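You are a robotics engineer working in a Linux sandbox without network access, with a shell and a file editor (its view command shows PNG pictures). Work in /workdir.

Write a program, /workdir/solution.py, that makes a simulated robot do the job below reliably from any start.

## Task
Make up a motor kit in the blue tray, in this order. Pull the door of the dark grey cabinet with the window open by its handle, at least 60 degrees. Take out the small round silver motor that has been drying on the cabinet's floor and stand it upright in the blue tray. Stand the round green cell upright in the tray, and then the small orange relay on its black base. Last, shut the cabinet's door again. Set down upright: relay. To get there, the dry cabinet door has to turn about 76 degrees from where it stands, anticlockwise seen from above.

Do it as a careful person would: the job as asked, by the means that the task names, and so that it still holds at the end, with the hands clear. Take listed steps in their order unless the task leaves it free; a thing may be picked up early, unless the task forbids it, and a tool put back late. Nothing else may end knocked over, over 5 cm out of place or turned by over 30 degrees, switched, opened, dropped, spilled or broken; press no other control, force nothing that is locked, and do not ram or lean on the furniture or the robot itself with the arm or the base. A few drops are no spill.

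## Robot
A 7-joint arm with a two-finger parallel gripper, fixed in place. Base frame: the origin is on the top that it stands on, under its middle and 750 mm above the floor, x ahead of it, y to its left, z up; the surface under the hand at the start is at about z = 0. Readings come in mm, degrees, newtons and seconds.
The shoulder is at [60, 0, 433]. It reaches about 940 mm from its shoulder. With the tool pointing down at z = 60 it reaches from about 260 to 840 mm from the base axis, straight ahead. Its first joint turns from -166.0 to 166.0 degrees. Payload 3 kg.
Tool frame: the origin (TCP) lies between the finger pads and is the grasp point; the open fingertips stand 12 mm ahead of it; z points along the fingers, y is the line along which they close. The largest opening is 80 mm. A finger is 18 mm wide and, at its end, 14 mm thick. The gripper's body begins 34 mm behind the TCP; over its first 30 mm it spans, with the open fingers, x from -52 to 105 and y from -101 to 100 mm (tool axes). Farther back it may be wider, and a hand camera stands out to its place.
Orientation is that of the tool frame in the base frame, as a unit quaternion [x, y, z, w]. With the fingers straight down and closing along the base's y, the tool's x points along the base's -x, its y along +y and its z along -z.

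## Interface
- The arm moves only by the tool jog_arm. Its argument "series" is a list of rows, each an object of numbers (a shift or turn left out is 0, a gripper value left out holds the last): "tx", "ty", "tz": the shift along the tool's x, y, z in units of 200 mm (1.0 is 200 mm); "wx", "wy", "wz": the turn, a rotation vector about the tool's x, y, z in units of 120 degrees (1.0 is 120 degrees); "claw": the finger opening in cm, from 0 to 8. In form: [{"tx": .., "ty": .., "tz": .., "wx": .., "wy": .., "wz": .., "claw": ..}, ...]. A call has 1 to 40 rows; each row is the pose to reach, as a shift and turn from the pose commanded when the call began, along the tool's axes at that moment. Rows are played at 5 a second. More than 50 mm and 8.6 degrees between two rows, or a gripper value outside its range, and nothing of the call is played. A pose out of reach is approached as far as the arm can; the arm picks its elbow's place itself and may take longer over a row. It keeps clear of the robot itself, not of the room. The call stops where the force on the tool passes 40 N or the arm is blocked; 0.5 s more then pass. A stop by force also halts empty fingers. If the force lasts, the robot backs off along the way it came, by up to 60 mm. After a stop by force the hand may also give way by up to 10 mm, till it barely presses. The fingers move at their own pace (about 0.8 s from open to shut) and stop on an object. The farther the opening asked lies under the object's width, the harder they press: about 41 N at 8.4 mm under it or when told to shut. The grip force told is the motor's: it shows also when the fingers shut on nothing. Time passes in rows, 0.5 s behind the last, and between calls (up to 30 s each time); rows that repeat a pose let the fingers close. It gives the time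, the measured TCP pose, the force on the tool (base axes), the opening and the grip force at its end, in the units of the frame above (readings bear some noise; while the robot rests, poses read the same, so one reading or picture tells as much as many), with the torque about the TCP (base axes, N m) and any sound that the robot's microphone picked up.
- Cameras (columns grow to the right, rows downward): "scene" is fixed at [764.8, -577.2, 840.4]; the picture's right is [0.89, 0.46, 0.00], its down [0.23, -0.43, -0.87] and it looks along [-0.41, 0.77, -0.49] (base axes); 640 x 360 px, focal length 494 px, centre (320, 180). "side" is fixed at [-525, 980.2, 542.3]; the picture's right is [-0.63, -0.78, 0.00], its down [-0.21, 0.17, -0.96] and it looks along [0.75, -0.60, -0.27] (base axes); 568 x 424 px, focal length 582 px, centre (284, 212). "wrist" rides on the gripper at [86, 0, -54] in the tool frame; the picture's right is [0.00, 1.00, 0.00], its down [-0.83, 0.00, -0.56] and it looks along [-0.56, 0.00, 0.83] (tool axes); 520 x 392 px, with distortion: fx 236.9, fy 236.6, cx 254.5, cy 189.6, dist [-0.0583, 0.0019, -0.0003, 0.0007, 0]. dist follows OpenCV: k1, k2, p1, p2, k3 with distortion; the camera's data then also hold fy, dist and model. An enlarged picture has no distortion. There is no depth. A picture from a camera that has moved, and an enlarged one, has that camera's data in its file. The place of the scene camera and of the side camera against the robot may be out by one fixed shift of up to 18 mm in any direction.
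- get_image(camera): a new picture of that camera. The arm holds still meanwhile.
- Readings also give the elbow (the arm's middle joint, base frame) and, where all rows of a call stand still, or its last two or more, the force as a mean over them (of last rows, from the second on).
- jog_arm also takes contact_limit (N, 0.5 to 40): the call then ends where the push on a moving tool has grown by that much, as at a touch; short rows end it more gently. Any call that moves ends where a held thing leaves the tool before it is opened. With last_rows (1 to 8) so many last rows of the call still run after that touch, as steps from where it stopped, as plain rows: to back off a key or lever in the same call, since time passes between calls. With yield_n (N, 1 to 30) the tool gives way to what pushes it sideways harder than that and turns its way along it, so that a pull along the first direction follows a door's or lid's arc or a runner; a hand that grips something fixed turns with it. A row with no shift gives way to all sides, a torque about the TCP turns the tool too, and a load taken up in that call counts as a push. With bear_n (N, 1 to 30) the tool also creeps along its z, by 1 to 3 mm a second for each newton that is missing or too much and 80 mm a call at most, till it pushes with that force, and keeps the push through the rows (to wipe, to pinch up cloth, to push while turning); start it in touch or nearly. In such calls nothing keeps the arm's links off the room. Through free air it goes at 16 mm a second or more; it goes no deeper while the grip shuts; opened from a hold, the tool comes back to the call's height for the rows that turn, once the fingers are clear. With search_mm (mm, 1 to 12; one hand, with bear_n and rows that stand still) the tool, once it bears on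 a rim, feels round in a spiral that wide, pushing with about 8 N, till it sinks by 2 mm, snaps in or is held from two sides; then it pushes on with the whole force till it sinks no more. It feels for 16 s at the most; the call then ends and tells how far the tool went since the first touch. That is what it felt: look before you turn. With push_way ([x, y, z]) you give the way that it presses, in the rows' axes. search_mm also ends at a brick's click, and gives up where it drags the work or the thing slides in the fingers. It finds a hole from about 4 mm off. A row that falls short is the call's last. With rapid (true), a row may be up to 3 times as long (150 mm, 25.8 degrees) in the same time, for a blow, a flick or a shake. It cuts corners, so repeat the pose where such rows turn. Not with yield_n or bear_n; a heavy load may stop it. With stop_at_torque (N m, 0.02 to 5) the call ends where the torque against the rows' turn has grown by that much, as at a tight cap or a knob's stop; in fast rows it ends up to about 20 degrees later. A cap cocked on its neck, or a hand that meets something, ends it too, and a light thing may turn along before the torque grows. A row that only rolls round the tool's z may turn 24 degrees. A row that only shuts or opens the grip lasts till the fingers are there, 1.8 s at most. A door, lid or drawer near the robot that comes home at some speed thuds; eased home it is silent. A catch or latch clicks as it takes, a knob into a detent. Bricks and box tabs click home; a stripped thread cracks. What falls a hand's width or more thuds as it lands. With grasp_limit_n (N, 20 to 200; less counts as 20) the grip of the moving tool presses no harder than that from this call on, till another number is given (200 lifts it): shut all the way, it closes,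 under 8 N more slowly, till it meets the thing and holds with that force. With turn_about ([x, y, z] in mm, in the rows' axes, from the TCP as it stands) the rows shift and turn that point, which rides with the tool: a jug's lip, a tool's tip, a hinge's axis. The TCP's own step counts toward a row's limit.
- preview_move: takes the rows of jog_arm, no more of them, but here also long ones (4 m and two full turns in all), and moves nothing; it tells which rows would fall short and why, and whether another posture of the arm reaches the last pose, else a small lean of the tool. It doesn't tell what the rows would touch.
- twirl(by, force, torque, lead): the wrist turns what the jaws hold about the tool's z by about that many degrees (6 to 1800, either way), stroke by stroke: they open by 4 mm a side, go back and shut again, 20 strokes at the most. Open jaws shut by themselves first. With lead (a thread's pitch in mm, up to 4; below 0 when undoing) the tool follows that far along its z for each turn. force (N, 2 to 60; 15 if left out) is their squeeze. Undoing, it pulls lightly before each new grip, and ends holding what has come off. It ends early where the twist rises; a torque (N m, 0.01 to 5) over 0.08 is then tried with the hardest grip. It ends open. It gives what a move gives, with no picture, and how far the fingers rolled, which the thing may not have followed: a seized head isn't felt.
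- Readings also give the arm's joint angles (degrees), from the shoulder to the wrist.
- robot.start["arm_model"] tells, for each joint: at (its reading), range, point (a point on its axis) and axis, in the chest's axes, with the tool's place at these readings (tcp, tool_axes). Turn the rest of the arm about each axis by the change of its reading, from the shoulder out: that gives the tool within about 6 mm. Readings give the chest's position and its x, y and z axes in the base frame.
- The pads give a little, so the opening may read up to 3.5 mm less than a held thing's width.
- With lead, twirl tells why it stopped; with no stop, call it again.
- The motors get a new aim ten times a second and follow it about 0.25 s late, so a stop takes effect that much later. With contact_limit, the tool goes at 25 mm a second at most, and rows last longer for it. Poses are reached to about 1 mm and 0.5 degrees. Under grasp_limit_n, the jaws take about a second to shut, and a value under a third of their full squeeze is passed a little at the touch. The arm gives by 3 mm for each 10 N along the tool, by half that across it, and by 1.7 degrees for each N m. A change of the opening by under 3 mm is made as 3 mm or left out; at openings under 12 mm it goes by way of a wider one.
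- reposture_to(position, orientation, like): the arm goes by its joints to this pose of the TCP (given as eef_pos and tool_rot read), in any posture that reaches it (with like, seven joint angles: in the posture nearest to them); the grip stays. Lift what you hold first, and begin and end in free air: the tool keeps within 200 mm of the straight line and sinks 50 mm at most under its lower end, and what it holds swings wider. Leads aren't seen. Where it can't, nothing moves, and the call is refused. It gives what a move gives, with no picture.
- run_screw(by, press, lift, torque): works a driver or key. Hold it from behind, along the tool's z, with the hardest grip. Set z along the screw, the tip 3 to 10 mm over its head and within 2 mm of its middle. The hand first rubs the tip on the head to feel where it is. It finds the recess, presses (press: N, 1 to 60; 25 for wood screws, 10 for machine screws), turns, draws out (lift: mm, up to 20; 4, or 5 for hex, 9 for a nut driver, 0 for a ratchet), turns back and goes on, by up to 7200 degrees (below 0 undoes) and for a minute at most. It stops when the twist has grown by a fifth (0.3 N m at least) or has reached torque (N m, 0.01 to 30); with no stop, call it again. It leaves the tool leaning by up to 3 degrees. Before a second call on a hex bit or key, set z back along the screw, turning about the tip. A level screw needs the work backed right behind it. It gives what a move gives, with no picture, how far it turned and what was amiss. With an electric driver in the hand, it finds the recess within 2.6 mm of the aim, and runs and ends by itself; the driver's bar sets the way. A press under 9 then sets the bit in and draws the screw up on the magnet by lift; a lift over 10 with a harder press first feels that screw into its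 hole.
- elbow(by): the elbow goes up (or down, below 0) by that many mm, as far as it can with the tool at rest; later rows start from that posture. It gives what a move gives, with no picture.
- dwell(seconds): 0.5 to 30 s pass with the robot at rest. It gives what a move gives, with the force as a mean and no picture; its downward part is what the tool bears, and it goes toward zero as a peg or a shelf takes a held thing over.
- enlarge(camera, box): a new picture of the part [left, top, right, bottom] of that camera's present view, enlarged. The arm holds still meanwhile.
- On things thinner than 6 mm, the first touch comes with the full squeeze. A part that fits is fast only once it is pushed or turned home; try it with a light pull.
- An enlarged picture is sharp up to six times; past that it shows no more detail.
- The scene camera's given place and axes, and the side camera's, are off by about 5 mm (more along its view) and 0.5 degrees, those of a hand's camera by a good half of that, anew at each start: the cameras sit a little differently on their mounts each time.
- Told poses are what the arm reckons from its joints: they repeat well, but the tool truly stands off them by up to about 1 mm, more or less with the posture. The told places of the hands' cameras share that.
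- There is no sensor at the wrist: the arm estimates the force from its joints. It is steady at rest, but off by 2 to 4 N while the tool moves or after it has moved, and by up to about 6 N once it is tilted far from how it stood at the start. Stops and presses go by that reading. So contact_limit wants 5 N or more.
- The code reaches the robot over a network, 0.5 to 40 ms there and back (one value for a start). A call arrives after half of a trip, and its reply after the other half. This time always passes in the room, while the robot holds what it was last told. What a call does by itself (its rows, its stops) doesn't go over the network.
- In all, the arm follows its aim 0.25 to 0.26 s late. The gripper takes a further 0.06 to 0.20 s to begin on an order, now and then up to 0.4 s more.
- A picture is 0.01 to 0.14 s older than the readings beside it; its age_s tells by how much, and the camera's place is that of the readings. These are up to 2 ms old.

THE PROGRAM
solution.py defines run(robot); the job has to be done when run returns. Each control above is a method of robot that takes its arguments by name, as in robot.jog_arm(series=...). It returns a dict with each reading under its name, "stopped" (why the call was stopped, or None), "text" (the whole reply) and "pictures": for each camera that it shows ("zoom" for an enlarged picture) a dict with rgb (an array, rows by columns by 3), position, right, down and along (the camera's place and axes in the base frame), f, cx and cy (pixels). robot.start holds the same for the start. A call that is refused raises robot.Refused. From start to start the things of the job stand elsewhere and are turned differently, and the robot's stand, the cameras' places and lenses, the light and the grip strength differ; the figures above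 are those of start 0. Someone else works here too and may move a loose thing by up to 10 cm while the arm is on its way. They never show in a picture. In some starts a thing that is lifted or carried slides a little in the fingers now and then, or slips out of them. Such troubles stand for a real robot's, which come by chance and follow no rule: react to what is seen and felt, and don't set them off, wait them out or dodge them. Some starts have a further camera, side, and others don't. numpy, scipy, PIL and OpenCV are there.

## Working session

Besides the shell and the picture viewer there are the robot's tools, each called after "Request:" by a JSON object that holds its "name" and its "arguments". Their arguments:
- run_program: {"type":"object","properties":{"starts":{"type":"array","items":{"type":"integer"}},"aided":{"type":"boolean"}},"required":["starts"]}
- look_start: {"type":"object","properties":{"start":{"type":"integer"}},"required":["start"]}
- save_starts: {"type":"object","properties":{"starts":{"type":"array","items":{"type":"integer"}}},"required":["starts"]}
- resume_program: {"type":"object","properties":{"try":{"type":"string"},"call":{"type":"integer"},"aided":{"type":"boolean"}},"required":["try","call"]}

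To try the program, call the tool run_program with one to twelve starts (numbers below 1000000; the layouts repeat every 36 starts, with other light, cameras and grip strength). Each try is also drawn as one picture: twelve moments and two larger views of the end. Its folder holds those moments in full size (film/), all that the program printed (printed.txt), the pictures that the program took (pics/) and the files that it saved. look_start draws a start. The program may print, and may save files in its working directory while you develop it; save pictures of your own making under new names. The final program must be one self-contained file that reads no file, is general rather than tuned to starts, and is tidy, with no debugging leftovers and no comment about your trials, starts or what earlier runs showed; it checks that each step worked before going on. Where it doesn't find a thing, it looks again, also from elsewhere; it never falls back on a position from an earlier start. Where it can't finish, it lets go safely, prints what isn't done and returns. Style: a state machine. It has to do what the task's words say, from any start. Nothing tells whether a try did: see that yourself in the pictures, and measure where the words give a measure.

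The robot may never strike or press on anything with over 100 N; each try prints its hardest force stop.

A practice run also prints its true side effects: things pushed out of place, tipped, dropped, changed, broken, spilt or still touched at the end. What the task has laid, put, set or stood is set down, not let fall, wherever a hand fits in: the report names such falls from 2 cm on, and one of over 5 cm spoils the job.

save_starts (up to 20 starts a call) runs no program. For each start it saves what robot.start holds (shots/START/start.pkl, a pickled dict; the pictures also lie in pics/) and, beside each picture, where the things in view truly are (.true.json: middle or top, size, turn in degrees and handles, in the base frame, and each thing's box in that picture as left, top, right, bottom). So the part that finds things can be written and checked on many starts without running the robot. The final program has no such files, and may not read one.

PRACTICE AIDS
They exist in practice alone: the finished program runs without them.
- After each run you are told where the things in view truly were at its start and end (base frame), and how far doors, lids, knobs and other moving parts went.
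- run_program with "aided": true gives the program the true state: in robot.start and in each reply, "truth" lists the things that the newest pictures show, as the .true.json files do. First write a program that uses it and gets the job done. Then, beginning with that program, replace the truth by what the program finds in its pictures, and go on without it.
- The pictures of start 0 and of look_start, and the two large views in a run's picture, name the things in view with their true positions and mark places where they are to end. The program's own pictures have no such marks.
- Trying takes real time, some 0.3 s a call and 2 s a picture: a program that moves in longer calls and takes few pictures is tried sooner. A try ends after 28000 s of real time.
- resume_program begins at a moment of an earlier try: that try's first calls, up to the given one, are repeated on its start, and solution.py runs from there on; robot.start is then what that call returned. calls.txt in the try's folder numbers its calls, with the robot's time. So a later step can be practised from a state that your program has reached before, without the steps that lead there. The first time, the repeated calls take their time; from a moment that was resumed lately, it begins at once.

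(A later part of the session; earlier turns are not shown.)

```bash
cd /workdir && ls && ls runs | tail -30 && wc -l src/*.py
```

```text
__pycache__
dev
keep
old
pics
runs
shots
solution.py
src
start0
023_start1005
023_start1006
023_start1010
023_start1014
023_start1017
023_start1021
024_start1820
024_start2217
024_start2616
024_start3013
024_start3410
024_start3807
024_start4205
024_start4602
024_start4999
024_start5396
024_start5794
024_start6191
025_start10108
025_start10831
025_start11183
025_start4999
025_start7231
025_start7584
025_start7943
025_start8295
025_start8656
025_start9017
025_start9394
025_start9729
   17 src/00_head.py
  147 src/10_arm.py
  236 src/20_world.py
  269 src/30_plan.py
  259 src/35_moves.py
  117 src/40_robot.py
  311 src/50_vision.py
  548 src/60_job.py
 1904 total
```

```bash
cd /workdir && cat src/60_job.py
```

```text
# --------------------------------------------------------------------------
# The job
# --------------------------------------------------------------------------

class State(Enum):
    CHOOSE = auto()
    FIND_CABINET = auto()
    SURVEY = auto()
    FIND_DOOR = auto()
    OPEN_DOOR = auto()
    LOCATE = auto()
    FIND_JIG = auto()
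    ROLL = auto()
    PICK = auto()
    CARRY = auto()
    SET_DOWN = auto()
    CHECK_KIT = auto()
    SHUT_DOOR = auto()
    RECOVER = auto()
    GIVE_UP = auto()
    END = auto()


# Scores of a fit that is worth a closer look, that bears out what was expected, and that holds by itself.
HINT, FOUND, CERTAIN = 0.23, 0.3, 0.45
# The cell needs more than the others, as a green circuit board comes close to it.
PART_IS_CERTAIN = {MOTOR: CERTAIN, CELL: 0.52, RELAY: CERTAIN}
# Door angles to work at, and those that make way for a part that is under the door.
OPEN_ANGLES, NARROW_ANGLES = (76, 84, 68, 88, 64), (50, 35, 20)
SHUT_ANGLE = 2.0
CLOSE = (220, 270, 330)
# Bench places to look at, in the cabinet's frame, and from how far.
VANTAGES = (((-270, 150, 0), 450), ((-140, 240, 0), 300), ((-400, 240, 0), 300), ((-380, 10, 0), 300),
            ((-140, 40, 0), 300), ((-600, 100, 0), 350))
LOW_CARRY = 230.0
MOST_SETBACKS = 10


class Job:
    """Each state has a method of its name that does one step and returns the next state."""

    def __init__(self, robot):
        self.robot = robot
        self.arm = Arm(robot)
        self.room = Room()
        self.correction = None
        self.door_is_known = self.door_was_opened = False
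        self.door_goal = None
        self.part = None
        self.hold = self.berths = self.placing = None
        self.tray_is_checked = self.jig_is_checked = False
        self.whereabouts = {}
        self.failed_grasps = []
        self.touched, self.set_in_tray, self.done, self.abandoned = set(), set(), set(), set()
        self.setbacks = Counter()

    def run(self):
        state = State.CHOOSE
        while state is not State.END:
            try:
                state = getattr(self, state.name.lower())()
            except (Setback, self.robot.Refused) as setback:
                print(f"{state.name.lower().replace('_', ' ')}: {setback}")
                state = self.after_setback(state)
        self.report()

    def after_setback(self, state):
        self.setbacks[self.part] += 1
        if state is State.GIVE_UP:
            return State.END
        if self.setbacks[None] > MOST_SETBACKS:
            return State.GIVE_UP
        return State.CHOOSE if state is State.RECOVER else State.RECOVER

    def report(self):
        undone = [f"the {part.name} does not stand in the tray" for part in KIT if part not in self.done]
        if not self.door_was_opened:
            undone.insert(0, "the door was not opened")
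        elif not self.door_is_known or self.room.door_angle > SHUT_ANGLE:
            undone.append("the door is not shut")
        print("Not done: " + "; ".join(undone) + "." if undone else "The kit stands in the tray and the door is shut.")

    def next_part(self):
        """The first part that is still to do; but one that has gone astray is looked for before all."""
        waiting = [part for part in KIT if part not in self.done | self.abandoned]
        astray = [part for part in waiting if part in self.touched and part not in self.room.parts]
        return next(iter(astray + waiting), None)

    # ---- states ----

    def choose(self):
        """Goes on with the first thing that is still to do."""
        room = self.room
        if self.hold:
            return State.CARRY
        self.abandoned |= {part for part in KIT if self.setbacks[part] > MOST_SETBACKS}
        self.part = None
        if not room.cabinet:
            return State.FIND_CABINET
        if not self.door_is_known:
            return State.FIND_DOOR
        if not room.tray:
            return State.SURVEY
        if not self.next_part():
            return State.SHUT_DOOR if room.door_angle > SHUT_ANGLE else State.END
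        if not self.door_goal or abs(room.door_angle - self.door_goal) > 3:
            return State.OPEN_DOOR
        self.part = self.next_part()
        return State.LOCATE

    def find_cabinet(self):
        """First roughly, from the fixed cameras and from high up, then closely by its front panel."""
        pictures = [Picture(data, FREE_ROWS if camera == "wrist" else None)
                    for camera, data in self.robot.start["pictures"].items()]
        bearing = heading(locate_cabinet(pictures).frame.to_base(CABINET.middle))
        for turn in (0, 45, -45, 90, -90, 135, -135):
            target = spin(np.clip(wrap(bearing + turn), -150, 150)) @ [620, 0, 100]
            overview = self.view(target, heading(target) + np.array([0, 20, -20]), (35, 25, 45), (620, 680))
            pictures.append(overview)
            rough = locate_cabinet(pictures)
            if rough.frame and match([overview], CABINET, [rough.frame], 30, 6)[0].score > FOUND:
                break
        else:
            raise Setback("the cabinet is not in sight")
        self.room.cabinet = rough.frame
        try:
            yaws = rough.frame.yaw + np.array([0, 15, -15, 30, -30])
            front = self.view(rough.frame.to_base((0, 185, 80)), yaws, (55, 45, 35), (350, 400, 300))
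        finally:
            self.room.cabinet = None
        seen = measure_cabinet(front, rough.frame)
        if seen.score < FOUND:
            raise Setback("the cabinet's panel is not where it seemed to be")
        self.room.cabinet = seen.frame
        return State.CHOOSE

    def find_door(self):
        """Measures the door's angle from above."""
        room, cabinet = self.room, self.room.cabinet
        yaws = cabinet.yaw + np.array([0, -30, 30, -60, 60])
        picture = self.view(cabinet.to_base((-120, 180, 300)), yaws, (30, 20), (330, 380))
        angle, lead = measure_door(picture, room, np.arange(0, 93, 0.75))
        room.door_angle = angle if angle > SHUT_ANGLE else 0.0
        if lead < 0.07:
            raise Setback("the door does not show clearly")
        self.door_is_known = True
        return State.CHOOSE

    def survey(self):
        """Finds the tray, and the parts that stand on the bench."""
        room = self.room
        for picture, target in self.vantages():
            tray = find_tray([picture], room, target, 500)
            if tray.score > CERTAIN and not room.tray:
                room.tray = tray.frame
            for part in {CELL, RELAY} - set(room.parts):
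                seen = best(find_part([picture], room, part, target, 400, False))
                if seen.score > PART_IS_CERTAIN[part]:
                    self.note(part, seen.frame)
            if room.tray and CELL in room.parts and RELAY in room.parts:
                break
        if not room.tray:
            raise Setback("the tray is not in sight")
        return State.CHOOSE

    def open_door(self):
        waiting = [part for part in KIT if part in self.room.parts and part not in self.done]
        self.door_goal = self.door_goal or self.best_door_angle(waiting, OPEN_ANGLES)
        self.swing_door(self.door_goal)
        self.door_was_opened = self.door_is_known = True
        return State.CHOOSE

    def locate(self):
        """Looks for the part where it was last, then all over the bench."""
        room, part = self.room, self.part
        room.parts.pop(part, None)
        checked = []
        for picture, target, radius in self.searches(part):
            for seen in find_part([picture], room, part, target, radius, part in self.touched)[:3]:
                middle = seen.frame.to_base(part.middle)
                if seen.score < (CERTAIN if any(np.linalg.norm(middle - other) < 25 for other in checked) else HINT):
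                    continue
                checked.append(middle)
                if not self.confirm(part, seen, picture):
                    continue
                if part in self.set_in_tray and room.stands_in_tray(part):
                    self.done.add(part)
                return State.PICK if part is self.next_part() else State.CHOOSE
        self.touched.add(part)
        self.setbacks[part] += 3
        raise Setback(f"the {part.name} is not in sight")

    def find_jig(self):
        """Measures the test jig, as the cabinet gives its place too roughly for a grasp close beside it."""
        room = self.room
        self.jig_is_checked = True
        seen = measure_jig(self.view_close(room.jig.to_base((0, 40, 50)), pitches=(10, 25, 40)), room.jig)
        if seen.score > FOUND:
            room.jig_place = room.cabinet.to_local(seen.frame.origin)
        return State.PICK

    def pick(self):
        arm, room, part = self.arm, self.room, self.part
        if not self.jig_is_checked and distance_to(JIG.boxes(room.jig), [room.middle_of(part)])[0] < 65:
            return State.FIND_JIG
        _, self.berths, ranked = self.plan_transfer(room, part)
        if not ranked:
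            narrow = () if room.in_cabinet(room.middle_of(part)) else NARROW_ANGLES
            self.door_goal = self.best_door_angle([part], OPEN_ANGLES + narrow)
            return State.ROLL if abs(self.door_goal - room.door_angle) < 3 else State.OPEN_DOOR
        hold, play = ranked[0].choice
        arm.open(hold.width + play)
        option = self.begin(self.by_carry(ranked))
        grasp, lifted, away = self.aimed(option.poses[3::3])
        self.failed_grasps.append(grasp)
        arm.move(grasp, contact_limit=12)
        arm.grip(hold.width)
        self.failed_grasps.pop()
        self.hold, self.tray_is_checked = hold, False
        del room.parts[part]
        arm.move(lifted, away, step=8)
        return State.CARRY

    def roll(self):
        """Rolls a part that lies too close to a wall to be taken, with a light press on its top."""
        arm, room, part = self.arm, self.room, self.part
        ranked = [] if room.parts[part].on_end else arm.rank(*strokes(room, part))
        self.setbacks[part] += 1 if ranked else 3
        if not ranked:
            raise Setback(f"the {part.name} is out of reach")
        arm.open(0)
        (touch, axes), *stroke = self.aimed(self.begin(ranked).poses[3::3])
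        arm.move((touch + 6 * UP, axes), contact_limit=12)
        if not arm.feel_down(touch - 6 * UP):
            raise Setback(f"the fingers did not meet the {part.name}")
        press = arm.place - touch - 1.5 * UP
        arm.move(*((place + press, axes) for place in (touch, *(place for place, _ in stroke))), step=6)
        return State.CHOOSE

    def carry(self):
        """Takes the part to just over its place, and sees that the tray is still there."""
        arm, room, hold = self.arm, self.room, self.hold
        ranked = arm.rank(*carries(room, hold, arm.pose, self.berths), onward=True)
        if ranked:
            self.placing = ranked[0]
            arm.move(*self.placing.poses[:-7])
        else:
            self.placing = self.begin(arm.rank(*placings(room, hold, self.berths)))
        if room.in_tray(self.placing.choice.origin) and not self.tray_is_checked:
            self.tray_is_checked = True
            if match([self.picture()], TRAY, [room.tray], 4, 1.5)[0].score < FOUND:
                self.look_at_tray()
                self.berths = tray_berths(room, hold.part)
                return State.CARRY
        return State.SET_DOWN

    def set_down(self):
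        arm, room, hold = self.arm, self.room, self.hold
        berth, (place, _), away = self.placing.choice, self.placing.poses[-4], self.placing.poses[-1]
        if arm.feel_down(place - 8 * UP) and arm.place[2] > place[2] + 21:
            arm.move((place + HOVER * UP, arm.axes))
            self.berths = [other for other in self.berths if np.linalg.norm(other[0].origin - berth.origin) > 35]
            raise Setback(f"something is in the {hold.part.name}'s way down")
        self.hold = None
        self.note(hold.part, berth)
        arm.open(hold.width + RELEASE_PLAY)
        arm.move(away)
        if self.door_goal in NARROW_ANGLES and berth.upright:
            self.door_goal = None
        if not room.in_tray(berth.origin):
            self.setbacks[hold.part] += 1
            return State.CHOOSE
        self.set_in_tray.add(hold.part)
        return State.CHECK_KIT

    def check_kit(self):
        """Sees that each part that was set in the tray stands there."""
        room, picture = self.room, self.look_at_tray()
        self.done.clear()
        for part in self.set_in_tray & set(room.parts):
            seen = best(find_part([picture], room, part, room.middle_of(part), 10, True))
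            if seen.score > FOUND:
                self.note(part, part is CELL and cell_by_its_tab(picture, room, seen.frame) or seen.frame)
            else:
                del room.parts[part]
            if room.stands_in_tray(part):
                self.done.add(part)
        return State.CHOOSE

    def shut_door(self):
        self.swing_door(0.0)
        self.find_door()
        if self.room.door_angle:
            raise Setback("the door has not stayed shut")
        return State.CHECK_KIT

    def recover(self):
        """Frees the hand, unless it still has a good hold of a part, and backs away.
        A part that was lost may have knocked others over in the tray."""
        was_loaded = bool(self.hold)
        if not (self.hold and self.arm.held_width) or self.setbacks[self.part] > MOST_SETBACKS:
            self.let_go()
        elif self.hold.can_stand and self.setbacks[self.part] % 3 == 0:
            self.berths = bench_berths(self.room, self.part)
        self.back_off()
        return State.CHECK_KIT if was_loaded and not self.hold and self.set_in_tray else State.CHOOSE

    def give_up(self):
        self.let_go()
        self.back_off()
        return State.END

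    # ---- the hand ----

    def let_go(self):
        """Opens the jaws; a part that is still in them is first lowered till it stands."""
        arm, hold, self.hold = self.arm, self.hold, None
        arm.held_width = None
        if hold:
            floor = self.room.floor_under(arm.place)
            self.whereabouts[hold.part] = floor + 15 * UP
            if arm.opening > 3:
                arm.feel_down(floor + LOWEST_TCP * UP)
        if 3 < arm.opening < 31:
            arm.open(arm.opening + RELEASE_PLAY)

    def aimed(self, poses):
        """The poses, shifted to where the part shows from close by. From here on it counts as touched."""
        room, part = self.room, self.part
        seen = fit_part([self.picture()], room, part, room.parts[part])
        shift = seen.frame.to_base(part.middle) - room.middle_of(part)
        if seen.score < HINT or np.linalg.norm(shift) > 9:
            raise Setback(f"the {part.name} is no longer where it was")
        self.touched.add(part)
        self.set_in_tray.discard(part)
        return [(place + shift, axes) for place, axes in poses]

    def back_off(self):
        boxes = self.room.boxes(without=self.part) + BENCH_TOP
        setting = Setting(boxes, self.arm.opening, self.hold and self.hold.spheres())
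        ranked = self.arm.rank(*retreats(self.arm.pose, setting), onward=True)
        if ranked:
            self.arm.trace(ranked[0].poses, contact_limit=15)

    def begin(self, ranked):
        """Travels to the first of the ranked Options that it can. A load stays over the bench, and low, if it can."""
        free = Setting(self.room.boxes(), self.arm.opening, self.hold and self.hold.spheres(sag=16))
        if not self.hold or not ranked:
            return self.arm.begin(ranked, free)
        margins = self.room.to_edge([self.arm.place, ranked[0].poses[0][0]])
        fenced = replace(free, fences=[self.room.beyond_edge(min(EDGE_MARGIN, *margins) - 8)])
        return self.arm.begin(ranked, replace(fenced, ceiling=LOW_CARRY), fenced, free)

    # ---- looking ----

    def picture(self):
        data = self.robot.get_image(camera="wrist")["pictures"]["wrist"]
        if self.correction is None:
            self.correction = camera_correction(Picture(data), self.arm.opening)
        return Picture(data, FREE_ROWS, self.correction)

    def view(self, target, yaws, pitches, distances):
        setting = Setting(self.room.boxes() + BENCH_CLUTTER, self.arm.opening, self.hold and self.hold.spheres(sag=16))
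        self.begin(self.arm.rank(*views(self.room, target, yaws, pitches, distances, setting)))
        return self.picture()

    def view_close(self, target, yaw=None, pitches=(25, 10, 40, 55), distances=CLOSE):
        """A look at a place from near by, best along `yaw`, which else is away from the robot."""
        if self.room.in_cabinet(target):
            return self.view(target, self.room.cabinet.yaw + np.array([0, -15, 15, -30]), (50, 60, 70), (220, 270))
        if yaw is None:
            yaws = heading(target) + np.array([0, 30, -30, 60, -60, 90, -90, 120, -120, 150, -150])
        else:
            yaws = yaw + np.array([0, 180, 25, -25, 155, -155, 50, -50])
        return self.view(target, yaws, pitches, distances)

    def enlarged(self, picture, target):
        """The surroundings of a point in the present view, enlarged."""
        half = np.array([80, 60]) * picture.focal / np.linalg.norm(target - picture.eye)
        middle = np.clip(picture.pixels(target)[0], half, np.array(picture.rgb.shape[1::-1]) - half)
        reply = self.robot.enlarge(camera="wrist", box=[int(edge) for edge in (*(middle - half), *(middle + half))])
        return Picture(reply["pictures"]["zoom"], correction=self.correction)

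    def vantages(self):
        """Pictures of the bench from one place after another, each with the point that it looks at."""
        cabinet = self.room.cabinet
        yaws = cabinet.yaw + np.array([90, -90, 70, -70, 45, -45, 0])
        for point, distance in VANTAGES:
            target = cabinet.to_base(point)
            with suppress(NoRoom):
                yield self.view(target, yaws, (5, 20, 35), (distance, distance - 40, distance + 60)), target

    def searches(self, part):
        """Pictures to look for a part in, each with the middle and the radius of the search."""
        shelf = self.room.cabinet.to_base((70, 190, CABINET_FLOOR + 20))
        target = self.whereabouts.get(part, shelf if part is MOTOR else None)
        if target is not None:
            with suppress(NoRoom):
                picture = self.view_close(target, distances=(320, 280, 240) if part in self.touched else CLOSE)
                yield picture, target, 200
                if not self.room.in_cabinet(target):
                    yield self.view_close(target, heading(picture.axes[:, 0]), (40, 25, 10)), target, 170
        for picture, target in self.vantages():
            yield picture, target, 350
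        if part is MOTOR:
            yield self.view_close(shelf), shelf, 250

    def confirm(self, part, seen, picture):
        """Notes where the part is, if it shows plainly or an enlarged look from another side bears it out.
        In the cabinet, where nothing else is like the motor, a fainter fit will do for that."""
        middle = seen.frame.to_base(part.middle)
        if seen.score < PART_IS_CERTAIN[part] or not seen.frame.upright or np.linalg.norm(middle - picture.eye) > 340:
            yaw = heading(picture.axes[:, 0]) if seen.frame.upright else seen.frame.yaw
            try:
                picture = self.enlarged(self.view_close(middle, yaw, (40, 25, 10)), middle)
            except NoRoom:
                return False
            seen = best(find_part([picture], self.room, part, middle, 10, part in self.touched))
        if seen.score < (FOUND if part is MOTOR and self.room.in_cabinet(middle) else PART_IS_CERTAIN[part]):
            return False
        self.note(part, seen.frame)
        if part is CELL and part in self.touched:
            self.note(part, self.tab_on_top(seen.frame, picture))
        return True

    def tab_on_top(self, frame, picture):
        """The cell's frame the right way round, for which its ends are looked at if need be."""
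        found = cell_by_its_tab(picture, self.room, frame)
        for end in (frame, CELL.end_for_end(frame)):
            top = end.to_base(CELL.size[2] * UP)
            if not found:
                with suppress(NoRoom):
                    picture = self.view(top, end.yaw + np.array([180, 160, 200, 140, 220]), (45, 35, 55), CLOSE)
                    found = cell_by_its_tab(self.enlarged(picture, top), self.room, frame)
        return found or frame

    def note(self, part, frame):
        self.room.parts[part] = frame
        self.whereabouts[part] = self.room.middle_of(part)

    def look_at_tray(self):
        """Finds the tray anew, looking further afield if need be, and returns a picture of it."""
        room = self.room
        picture = self.view_close(room.tray.to_base(15 * UP), pitches=(15, 30, 45))
        seen = find_tray([picture], room, room.tray.origin, 150)
        further = self.vantages()
        while seen.score < CERTAIN:
            picture, target = next(further, (None, None))
            if picture is None:
                raise Setback("the tray is not in sight")
            seen = find_tray([picture], room, target, 500)
        room.move_tray(seen.frame)
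        return picture

    # ---- planning ----

    def plan_transfer(self, room, part):
        """The cost, the berths and the ranked picks for the hold that suits both picking and placing.
        A part that can't go straight into the tray is first stood on the bench or, failing that,
        laid where it is easier to take."""
        holds = upright_holds(part) if room.parts[part].upright else lying_holds(room, part)
        standable = [hold for hold in holds if hold.can_stand]
        for detour, (usable, berths_for) in enumerate(((standable, tray_berths), (standable, bench_berths),
                                                       (holds, partial(lying_berths, rank=self.arm.rank)))):
            if usable and (detour < 2 or not room.parts[part].upright):
                berths = berths_for(room, part)
                cost, ranked = self.best_picks(room, usable, berths)
                if ranked:
                    return cost + 40 * detour, berths, ranked
        return 200, None, []

    def best_picks(self, room, holds, berths):
        lowest, chosen = np.inf, []
        for hold in holds:
            if hold.cost + 4 > lowest:
                break
            ways = placings(room, hold, berths)
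            if not shortlist(*ways):
                continue
            for options, settings in picks(room, hold, self.failed_grasps):
                ranked = self.arm.rank([option for option in options if option.cost + 4 < lowest], settings)
                if ranked and ranked[0].cost + 2 < lowest:
                    placing = self.arm.planner.rank(*ways, ranked[0].posture)
                    if not placing:
                        break
                    if ranked[0].cost + placing[0].cost < lowest:
                        lowest, chosen = ranked[0].cost + placing[0].cost, ranked
        return lowest, chosen

    def by_carry(self, ranked):
        """The best few of the ranked picks, reordered by how well the part can be carried on from them."""
        def cost(pick):
            ways = carries(self.room, pick.choice[0], pick.poses[-1], self.berths)
            onward = self.arm.planner.rank(*ways, pick.last_posture, onward=True)
            return pick.cost + (onward[0].cost if onward else 45)

        return sorted(distinct(ranked, 6), key=cost)

    def best_door_angle(self, parts, angles):
        """The angle that leaves the arm the most room to transfer the parts."""
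        costs = {self.door_goal: 190} if self.door_goal else {}
        for angle in (angle for angle in angles if angle not in costs):
            room = replace(self.room, door_angle=angle, parts=dict(self.room.parts))
            each = [0]
            for part in parts:
                each.append(self.plan_transfer(room, part)[0])
                del room.parts[part]
            swing = self.arm.rank(*swings(self.room, angle))
            costs[angle] = sum(each) + (swing[0].cost if swing else 1e3) + abs(angle - OPEN_ANGLES[0]) / 3
            if swing and max(each) < (150 if self.door_goal else 18):
                break
        return min(costs, key=costs.get)

    # ---- the door ----

    def swing_door(self, goal):
        """Takes the handle and leads the door round its hinge, giving way to what pushes across the arc.
        A door to be shut is eased home till its catch has clicked and it bears on its frame."""
        arm, room = self.arm, self.room
        arm.open(HANDLE_OPENING)
        option = self.begin(arm.rank(*swings(room, goal)))
        self.door_is_known = False
        arm.move(option.poses[2], contact_limit=12)
        free = arm.force
        arm.grip(HANDLE_WIDTH)
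        end = goal or min(2.5, room.door_angle)
        stages = np.array_split(np.linspace(room.door_angle, end, 43)[1:], 7)
        if not goal:
            stages += [[angle, angle] for angle in np.arange(end - 0.3, -2.5, -0.3)]
        aim, give, clicked = option.poses[2], np.zeros(3), False
        for angles in stages:
            inward, force = room.door.axes[:, 0], arm.force - free
            clicked |= arm.clicked
            if not goal and room.door_angle < 1.5 and -force @ inward > (8 if clicked else 28):
                break
            give += 0.1 * (force - (force @ inward) * inward)
            poses = [handle_pose(room.cabinet.turned(angle).shifted(give), *option.choice) for angle in angles]
            if not arm.follow(poses, origin=aim):
                room.door_angle = wrap(heading(room.cabinet.to_local(arm.place - give)) - heading(HANDLE))
                raise Setback(f"the door is held up ({arm.stopped})")
            aim, room.door_angle = poses[-1], angles[-1]
        room.door_angle = goal
        arm.open(HANDLE_OPENING)
        arm.move((option.poses[-1][0] + give, option.poses[-1][1]))


def run(robot):
    Job(robot).run()
```

```bash
cd /workdir && cat src/00_head.py src/40_robot.py src/35_moves.py
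```

```text
"""Makes up a motor kit in the blue tray."""

from collections import Counter
from contextlib import suppress
from dataclasses import dataclass, field, replace
from enum import Enum, auto
from functools import partial
from itertools import compress, groupby, product

import cv2
import numpy as np
from scipy.ndimage import maximum_filter1d
from scipy.sparse import csr_matrix
from scipy.sparse.csgraph import dijkstra
from scipy.spatial.distance import cdist
from scipy.spatial.transform import Rotation

# --------------------------------------------------------------------------
# Driving the robot
# --------------------------------------------------------------------------

class Setback(Exception):
    """A step did not work out."""


class NoRoom(Setback):
    """The arm has no way to where it should go, and has stayed where it was."""


class Arm:
    """The robot's controls, in poses of the base frame."""

    def __init__(self, robot):
        self.robot = robot
        self.kinematics = Kinematics(robot.start)
        self.planner = Planner(self.kinematics)
        self.held_width = None
        self._note(robot.start)

    def _note(self, reply):
        self.place = np.array(reply["eef_pos"], float)
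        self.axes = Rotation.from_quat(reply["tool_rot"]).as_matrix()
        self.joints = np.array(reply["joint angles"], float)
        self.force = np.array(reply["contact_force"], float)
        self.opening = reply["opening"]
        text = reply.get("text", "")
        self.stopped = reply.get("stopped") or ("its way is out of reach" if "out of reach" in text else None)
        self.clicked = "click" in text
        if self.held_width and self.opening < self.held_width - 7:
            self.held_width = None
            raise Setback("what the jaws held has slipped")

    @property
    def pose(self):
        return self.place, self.axes

    def follow(self, poses, origin=None, **options):
        """Plays poses as rows, counted from `origin` or else the measured pose. False if stopped."""
        place, axes = origin or self.pose
        rows = []
        for goal_place, goal_axes in poses:
            shift = axes.T @ (goal_place - place) / 200
            turn = Rotation.from_matrix(axes.T @ goal_axes).as_rotvec(degrees=True) / 120
            rows.append(dict(zip(("tx", "ty", "tz", "wx", "wy", "wz"), map(float, (*shift, *turn)))))
        self._note(self.robot.jog_arm(series=rows, **options))
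        return not self.stopped

    def trace(self, poses, step=12.0, **options):
        """Straight from pose to pose, at most `step` mm to a row. False if stopped."""
        rows = [self.pose]
        for place, axes in poses:
            turn = turn_between(rows[-1], (place, axes))
            rows += between(rows[-1], (place, axes), 1 + int(max(np.linalg.norm(place - rows[-1][0]) / step, turn / 5)))
        rows = rows[1:] + rows[-1:]
        return all(self.follow(rows[k:k + 40], **options) for k in range(0, len(rows), 40))

    def move(self, *poses, **options):
        """Like trace, for moves that should touch nothing."""
        if not self.trace(poses, **options):
            raise Setback(f"the hand was stopped ({self.stopped})")

    def feel_down(self, place):
        """Slowly down to the place, or till something bears the hand's load. True at a touch."""
        touches = []
        while len(touches) < 5 and not self.trace([(place, self.axes)], step=1.5, contact_limit=6):
            if touches and abs(touches[-1] - self.place[2]) < 2:
                break
            touches.append(self.place[2])
            self.trace([(self.place + 3 * UP, self.axes)], step=2)
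        return bool(self.stopped)

    def open(self, opening):
        self.held_width = None
        self._note(self.robot.jog_arm(series=[{"claw": float(opening) / 10}] * 2))
        if self.opening < opening - 6:
            raise Setback("the jaws did not open")

    def grip(self, width):
        """Shuts the jaws on a thing of that width, and watches from then on that it stays."""
        self._note(self.robot.jog_arm(series=[{"claw": 0.0}] * 2))
        if not -5 < self.opening - width < 9:
            raise Setback(f"the jaws shut to {self.opening:.0f} mm, not to {width:.0f} mm")
        self.held_width = width

    def rank(self, options, settings, onward=False):
        return self.planner.rank(options, settings, self.joints, onward)

    def begin(self, ranked, *settings):
        """Travels to the beginning of the first of the ranked Options that has a free way, and returns it.
        Later Settings are only used if the earlier ones leave no way."""
        for setting, option in product(settings, distinct(ranked, 4)):
            way = self.planner.way(self.joints, option.posture, setting)
            if way:
                for corner in way:
                    self._travel(corner)
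                return option
        raise NoRoom("there is no free way for the arm" if ranked else "the arm has no room there")

    def _travel(self, goal):
        """To a posture, in hops short enough to stay on the planned way, and gently with a load."""
        hop = 15 if self.held_width else 45
        count = 1 + int(np.linalg.norm((goal - self.joints) * Planner.WEIGHTS) / hop)
        for q in np.linspace(self.joints, goal, count + 1)[1:]:
            (place,), (axes,), _ = self.kinematics.forward(q)
            try:
                self._note(self.robot.reposture_to(position=place.tolist(), like=q.tolist(),
                                                   orientation=Rotation.from_matrix(axes).as_quat().tolist()))
            except self.robot.Refused:
                places, turns, _ = self.kinematics.forward(np.linspace(self.joints, q, 5)[1:])
                self.move(*zip(places, turns))
            if self.stopped or np.abs(self.joints - q).max() > 25:
                raise Setback(f"the arm did not get along its way ({self.stopped or 'it took another posture'})")


# --------------------------------------------------------------------------
# The moves of the job, each as Options with their Settings
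# --------------------------------------------------------------------------

CAMERA_PLACE = np.array([86.0, 0.0, -54.0])
CAMERA_PITCH = 34.0
# The rows of the wrist picture that the fingers leave free, and how far their middle lies off the camera's axis.
FREE_ROWS, FREE_ROWS_OFFSET = 250, 12.0
HANDLE_OPENING = 32.0
# How much wider than a part the jaws are opened, with the slack and the cost of that. As a last resort
# the hand may come closer to things, by as much as its spheres stand out from it.
TIGHT_SLACK = 3.0
PICK_PLAYS = ((24, 0, 0), (16, 0, 8), (9, 0, 25), (24, TIGHT_SLACK, 40), (16, TIGHT_SLACK, 45), (9, TIGHT_SLACK, 50))
RELEASE_PLAY = 14.0
LOWEST_TCP = 17.0
HOVER = 46.0
EDGE_MARGIN = 45.0
LEANS = (0, -10, 10, -20, 20, -30, 30, -40, 38, -50, 45, -60, -67, -75)
LYING_TILTS = (0, -12, 12, -23, 20, 25, 30, -35, -45, -52, -58)
LYING_TURNS = (0, 10, -10, 19, -19, 30, -30)
SLOTS = [np.array([x, y, TRAY_FLOOR]) for x in (-46, -23, 0, 23, 46) for y in (-30, 0, 30)]
# Spots on the bare strip of bench in front of the cabinet, in its frame.
BENCH_SPOTS = [np.array([x, y, 0.0]) for x in range(-440, -90, 70) for y in (160, 225, 290)]


@dataclass
class Hold:
    """How a part sits in the hand: its width between the jaws, and the tool's pose in its frame."""
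    part: Part
    width: float
    place: np.ndarray
    axes: np.ndarray
    cost: float

    @property
    def lean(self):
        """How far the fingers point away from straight down when the part is upright."""
        return np.degrees(np.arccos(-self.axes[2, 2]))

    @property
    def can_stand(self):
        return abs(self.axes[2, 1]) < 0.1 and self.lean < 76

    def pose_at(self, frame):
        return frame.to_base(self.place), frame.axes @ self.axes

    def spheres(self, sag=0.0):
        centres = np.linspace(12 - sag, self.part.size[2] - 10, 4)[:, None] * UP
        return np.column_stack([(centres - self.place) @ self.axes, np.full(4, self.part.size[0] / 2 + 1)])


def upright_holds(part):
    """The ways to hold a part that stands, the best first. A round part is held at a slant to the
    fingers, so that it comes off their pads freely."""
    slant = 20 * part.is_round
    holds = [Hold(part, width, height * UP, hand(90 * (side == 0), lean),
                  abs(abs(lean) - slant) / 6 + 25 * (abs(lean) < slant)
                  + 0.8 * (height - part.grips[0][2]) + 8 * (side == 0))
             for side, width, height in part.grips for lean in LEANS]
    return sorted(holds, key=lambda hold: hold.cost)


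def lying_holds(room, part):
    """The ways to hold a part that lies, with room for the hand, the best first. Some only serve to shift it:
    near its foot, or from end to end."""
    frame, length = room.parts[part], part.size[2]
    floor = room.floor_under(room.middle_of(part))[2]
    grips = [*part.grips, (2, length, length / 2)]
    grips += [(1, part.grips[0][1], height) for height in (9, 17) if part.is_round]
    boxes, holds = room.boxes(without=part) + room.floors(), []
    for (side, width, height), yaw, tilt in product(grips, range(0, 360, 90), LYING_TILTS):
        axes = frame.axes.T @ hand(frame.yaw + yaw, tilt)
        if abs(axes[side, 1]) < 0.95:
            continue
        found, (x, y, z) = [], frame.to_base(height * UP)
        for rise, aside in product((1.5, 5, 7.5), (0, 5, -5) if side == 2 else (0,)):
            place = [x, y, max(floor + LOWEST_TCP, z) + rise] + aside * spin(frame.yaw)[:, 1]
            cost = abs(tilt) / 12 + rise + abs(aside) + abs(height - 0.6 * length) / 4 + 8 * (side != 1)
            found.append(Hold(part, width, frame.to_local(place), axes, cost))
        grasps = [Option([hold.pose_at(frame.turned(turn, hold.place))], hold.cost + abs(turn) / 2, hold)
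                  for hold in found for turn in LYING_TURNS]
        holds += [grasp.choice for grasp in shortlist(grasps, [Setting(boxes, width + 9, slack=TIGHT_SLACK)])[:1]]
    return sorted(holds, key=lambda hold: hold.cost)


def views(room, target, yaws, pitches, distances, setting):
    """Poses that show the target in the wrist picture; earlier values are preferred."""
    hiders = STAND + [box for shape, frame in room.things() if shape not in KIT for box in shape.boxes(frame)]
    options = []
    for (i, yaw), (j, pitch), (k, distance) in product(enumerate(yaws), enumerate(pitches), enumerate(distances)):
        eye = target - distance * hand(yaw, pitch)[:, 2]
        axes = hand(yaw, pitch + FREE_ROWS_OFFSET - CAMERA_PITCH)
        hidden = distance_to(hiders, np.linspace(eye, target, 60)[:-12]).min() < 5
        options.append(Option([(eye - axes @ CAMERA_PLACE, axes)], 0.5 * i + 2 * j + 2 * k + 30 * hidden))
    return options, [setting]


def retreats(pose, setting):
    """A hand's width away from where the tool is: back, up, or in between."""
    place, axes = pose
    back, level = -axes[:, 2], -axes[:, 2] * [1, 1, 0]
    ways = [length * unit(way) for length in (60, 30) for way in (back, back + UP, UP, level + 0.2 * UP)]
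    return [Option([(place + way / 2, axes), (place + way, axes)], n) for n, way in enumerate(ways)], [setting] * 2


def handle_pose(door, tilt, rise, lead):
    return door.to_base(HANDLE + rise * UP), hand(door.yaw + lead, tilt)


def swings(room, goal):
    """Onto the door's handle, round the hinge to the goal angle, and off again."""
    angles = np.linspace(room.door_angle, goal, 21)
    options = []
    for (tilt, rise), lead in product(((35, 40), (45, 20), (45, 0), (52, -20), (55, 10)), (0, 8, 15, 20, 25)):
        arc = [handle_pose(room.cabinet.turned(angle), tilt, rise, lead) for angle in angles]
        onto, off = ([(place - back * axes[:, 2], axes) for back in (22, 45)] for place, axes in (arc[0], arc[-1]))
        options.append(Option(onto[::-1] + arc + off, choice=(tilt, rise, lead)))
    steps = np.r_[angles[0], angles[0], angles, goal, goal]
    return options, [Setting(replace(room, door_angle=angle).boxes() + BENCH_TOP, HANDLE_OPENING) for angle in steps]


def picks(room, hold, shunned):
    """Onto a part, up a little and away with it; a part that is taken askew turns into line between the jaws.
    Yields Options and Settings for one opening after another, each pick with the first that suits it."""
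    part, frame = hold.part, room.parts[hold.part]
    options = []
    for turn, rise in product(range(-180, 180, 10), [19]) if frame.upright else product(LYING_TURNS, (19, 0)):
        askew = 0 if part.is_round and frame.upright else abs(wrap(turn, 180))
        place, axes = hold.pose_at(frame.turned(turn, hold.place))
        lifted = place + (8 if rise else 3) * UP
        before, away = place - 70 * axes[:, 2], lifted + rise * UP - (20 if rise else 45) * axes[:, 2]
        if room.in_cabinet(place):
            away = lifted - (room.cabinet.to_local(place)[0] + 30) * room.cabinet.axes[:, 0]
            if axes[2, 0] > 0.57:
                before = place - 55 * unit(axes[:, 2] * [1, 1, 0.3])
        if askew <= 30 and not any(alike((place, axes), pose) for pose in shunned):
            least_play = 8 + askew * (0.25 if frame.upright else 0.42)
            cost = hold.cost + askew / (4 if frame.upright else 2) + 10 * (not rise)
            options.append(Option(slide([before, place, lifted, away], axes), cost, least_play))
    boxes = room.boxes(without=part) + room.floors()
    for play, slack, cost in PICK_PLAYS:
        if options:
            opened, shut = (Setting(boxes, opening, slack=slack) for opening in (hold.width + play, hold.width))
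            settings = [opened] * 4 + [shut] * 6
            suits = (room_costs(options, settings) < np.inf) & [option.choice <= play for option in options]
            if suits.any():
                suited = compress(options, suits)
                yield [Option(option.poses, option.cost + cost, (hold, play)) for option in suited], settings
            options = list(compress(options, ~suits))


def strokes(room, part):
    """With shut jaws onto the top of a part that lies hemmed in, and on towards its free side, to roll it there."""
    frame = room.parts[part]
    top = np.r_[frame.to_base(0.42 * part.size[2] * UP)[:2], frame.to_base(part.corners)[:, 2].max()]
    boxes = room.boxes(without=part)
    options = []
    for side, turn in product((90, -90), (0, 180)):
        way = spin(frame.yaw + side)[:, 0]
        touch = top + FINGERTIP * UP + way
        places = [touch + 45 * UP, touch, touch + 11 * way + UP, touch + 24 * way + 9 * UP, touch + 24 * way + 45 * UP]
        free = distance_to(boxes, [room.middle_of(part) + 30 * way])[0]
        options.append(Option(slide(places, hand(frame.yaw + side + turn)), 130 - 3 * free))
    return options, [Setting(boxes, 0.0)] * 13


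def placings(room, hold, berths):
    """Down into one of the berths, each a frame for the part with its cost, and back with the jaws opened."""
    options = []
    for frame, cost in berths:
        place, axes = hold.pose_at(frame)
        down, back = slide([place + HOVER * UP, place], axes), slide([place, place + 30 * UP - 40 * axes[:, 2]], axes)
        options.append(Option(down + back, cost, frame))
    boxes = room.boxes(without=hold.part)
    loaded = Setting(boxes, hold.width, hold.spheres())
    empty = Setting(boxes + room.floors(), hold.width + RELEASE_PLAY)
    return options, [loaded] * 4 + [empty] * 4


def standing(room, spots, costs):
    return [(Frame(spot, room.tray.yaw + yaw), cost) for spot, cost in zip(spots, costs) for yaw in range(0, 360, 15)]


def tray_berths(room, part):
    """Berths in the tray, weighed by how little room they leave for the relay's low grip."""
    spots = room.tray.to_base(SLOTS)
    costs = np.zeros(len(spots))
    if part is not RELAY and not room.stands_in_tray(RELAY):
        low = upright_holds(RELAY)[0]
        poses = [low.pose_at(frame) for frame, _ in standing(room, spots, costs)]
        place, axes = (np.array(column) for column in zip(*poses))
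        setting = Setting(room.boxes(without=part), low.width + RELEASE_PLAY, low.spheres())
        gaps = hand_gaps(place, axes, setting)
        for n, spot in enumerate(spots):
            taken = hand_gaps(place, axes, replace(setting, boxes=part.boxes(Frame(spot))))
            costs[n] = -4 * np.log(1e-4 + np.exp(-hand_costs(np.minimum(gaps, taken)) / 3).sum())
    return standing(room, spots, costs - costs.min())


def bench_spots(room, part):
    """Spots on the bench and their costs: the further from other things the better."""
    spots = [spot for spot in room.cabinet.to_base(BENCH_SPOTS) if not room.in_tray(spot)]
    return spots, (130 - distance_to(room.boxes(without=part), spots + 25 * UP)) / 10


def bench_berths(room, part):
    """Berths on the bench. A squat part may also be set on the edge of its foot, from where it settles upright."""
    berths = standing(room, *bench_spots(room, part))
    rests = [] if part.is_round else [tipped(20) @ spin(roll) for roll in range(0, 360, 90)]
    return berths + [(part.resting(frame.origin, frame.yaw, rest), cost + 5)
                     for frame, cost in berths for rest in rests]


def lying_berths(room, part, rank):
    """Berths for a part that stays lying, from which the arm can then take it so as to stand it up."""
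    berths, rest = [], max(part.lying_rests, key=lambda rest: rest[2] @ room.parts[part].rest[2])
    for yaw in range(0, 360, 30):
        options = []
        for spot, cost in zip(*bench_spots(room, part)):
            frame = part.resting(spot, room.cabinet.yaw + yaw, rest)
            place = np.r_[frame.to_base(part.grips[-1][2] * UP)[:2], LOWEST_TCP + 1.5]
            for axes in (hand(frame.yaw + 180, 25), hand(frame.yaw, -52)):
                options.append(Option(slide([place - 70 * axes[:, 2], place], axes), cost, frame))
        ranked = rank(options, [Setting(room.boxes(without=part) + BENCH_TOP, part.size[0] + PICK_PLAYS[0][0])] * 4)
        berths += {id(option.choice): (option.choice, option.cost) for option in reversed(ranked)}.values()
    return berths


def cleared(places, turns, setting):
    """The places, each raised as far as the load needs to pass amply over what stands there."""
    lifts = np.arange(0, 41, 10)
    centres = places[:, None] + setting.load[:, :3] @ turns.swapaxes(1, 2)
    gaps = distance_to(setting.boxes, centres + lifts[:, None, None, None] * UP) - setting.load[:, 3]
    return places + maximum_filter1d(lifts[(gaps.min(axis=2) > AMPLE_GAP[3] - 3).argmax(axis=0)], 3)[:, None] * UP


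def carries(room, hold, start, berths):
    """From the start pose to the likeliest of the berths: low, and well within the bench's edge."""
    options, settings = placings(room, hold, berths)
    for option in options:
        option.cost += turn_between(start, option.poses[0]) / 30
    aloft = Setting(room.boxes(without=hold.part) + BENCH_FLATS, hold.width, hold.spheres(sag=10))
    ways, shares = [], np.linspace(0, 1, 21)[:, None]
    for placing in shortlist(options, settings)[:60]:
        hover = placing.poses[0]
        first = np.r_[start[0][:2], hover[0][2]]
        bulge = (4 * shares * (1 - shares)) ** 0.8 * spin(heading(hover[0] - first))[:, 1]
        turns = np.array([axes for _, axes in [start, *between(start, hover, len(shares) - 1)]])
        for aside in (0, 60, -60, 140, -140, 220, -220, 300, -300):
            places = first + shares * (hover[0] - first) + aside * bulge
            margins, strides = room.to_edge(places), np.linalg.norm(np.diff(places, axis=0), axis=1)
            if margins.min() > min(EDGE_MARGIN, margins[0], margins[-1]) - 3:
                exposure = strides @ (0.02 + 0.3 * np.clip(1 - margins[1:] / (3 * EDGE_MARGIN), 0, None) ** 2)
                for route in (cleared(places, turns, aloft), places + 30 * UP, places + 70 * UP):
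                    cost = placing.cost + exposure + (route - places)[:, 2].mean() / 4
                    ways.append(Option([*zip(route, turns), *placing.poses], cost, placing.choice))
    return ways, [aloft] * len(shares) + settings
```

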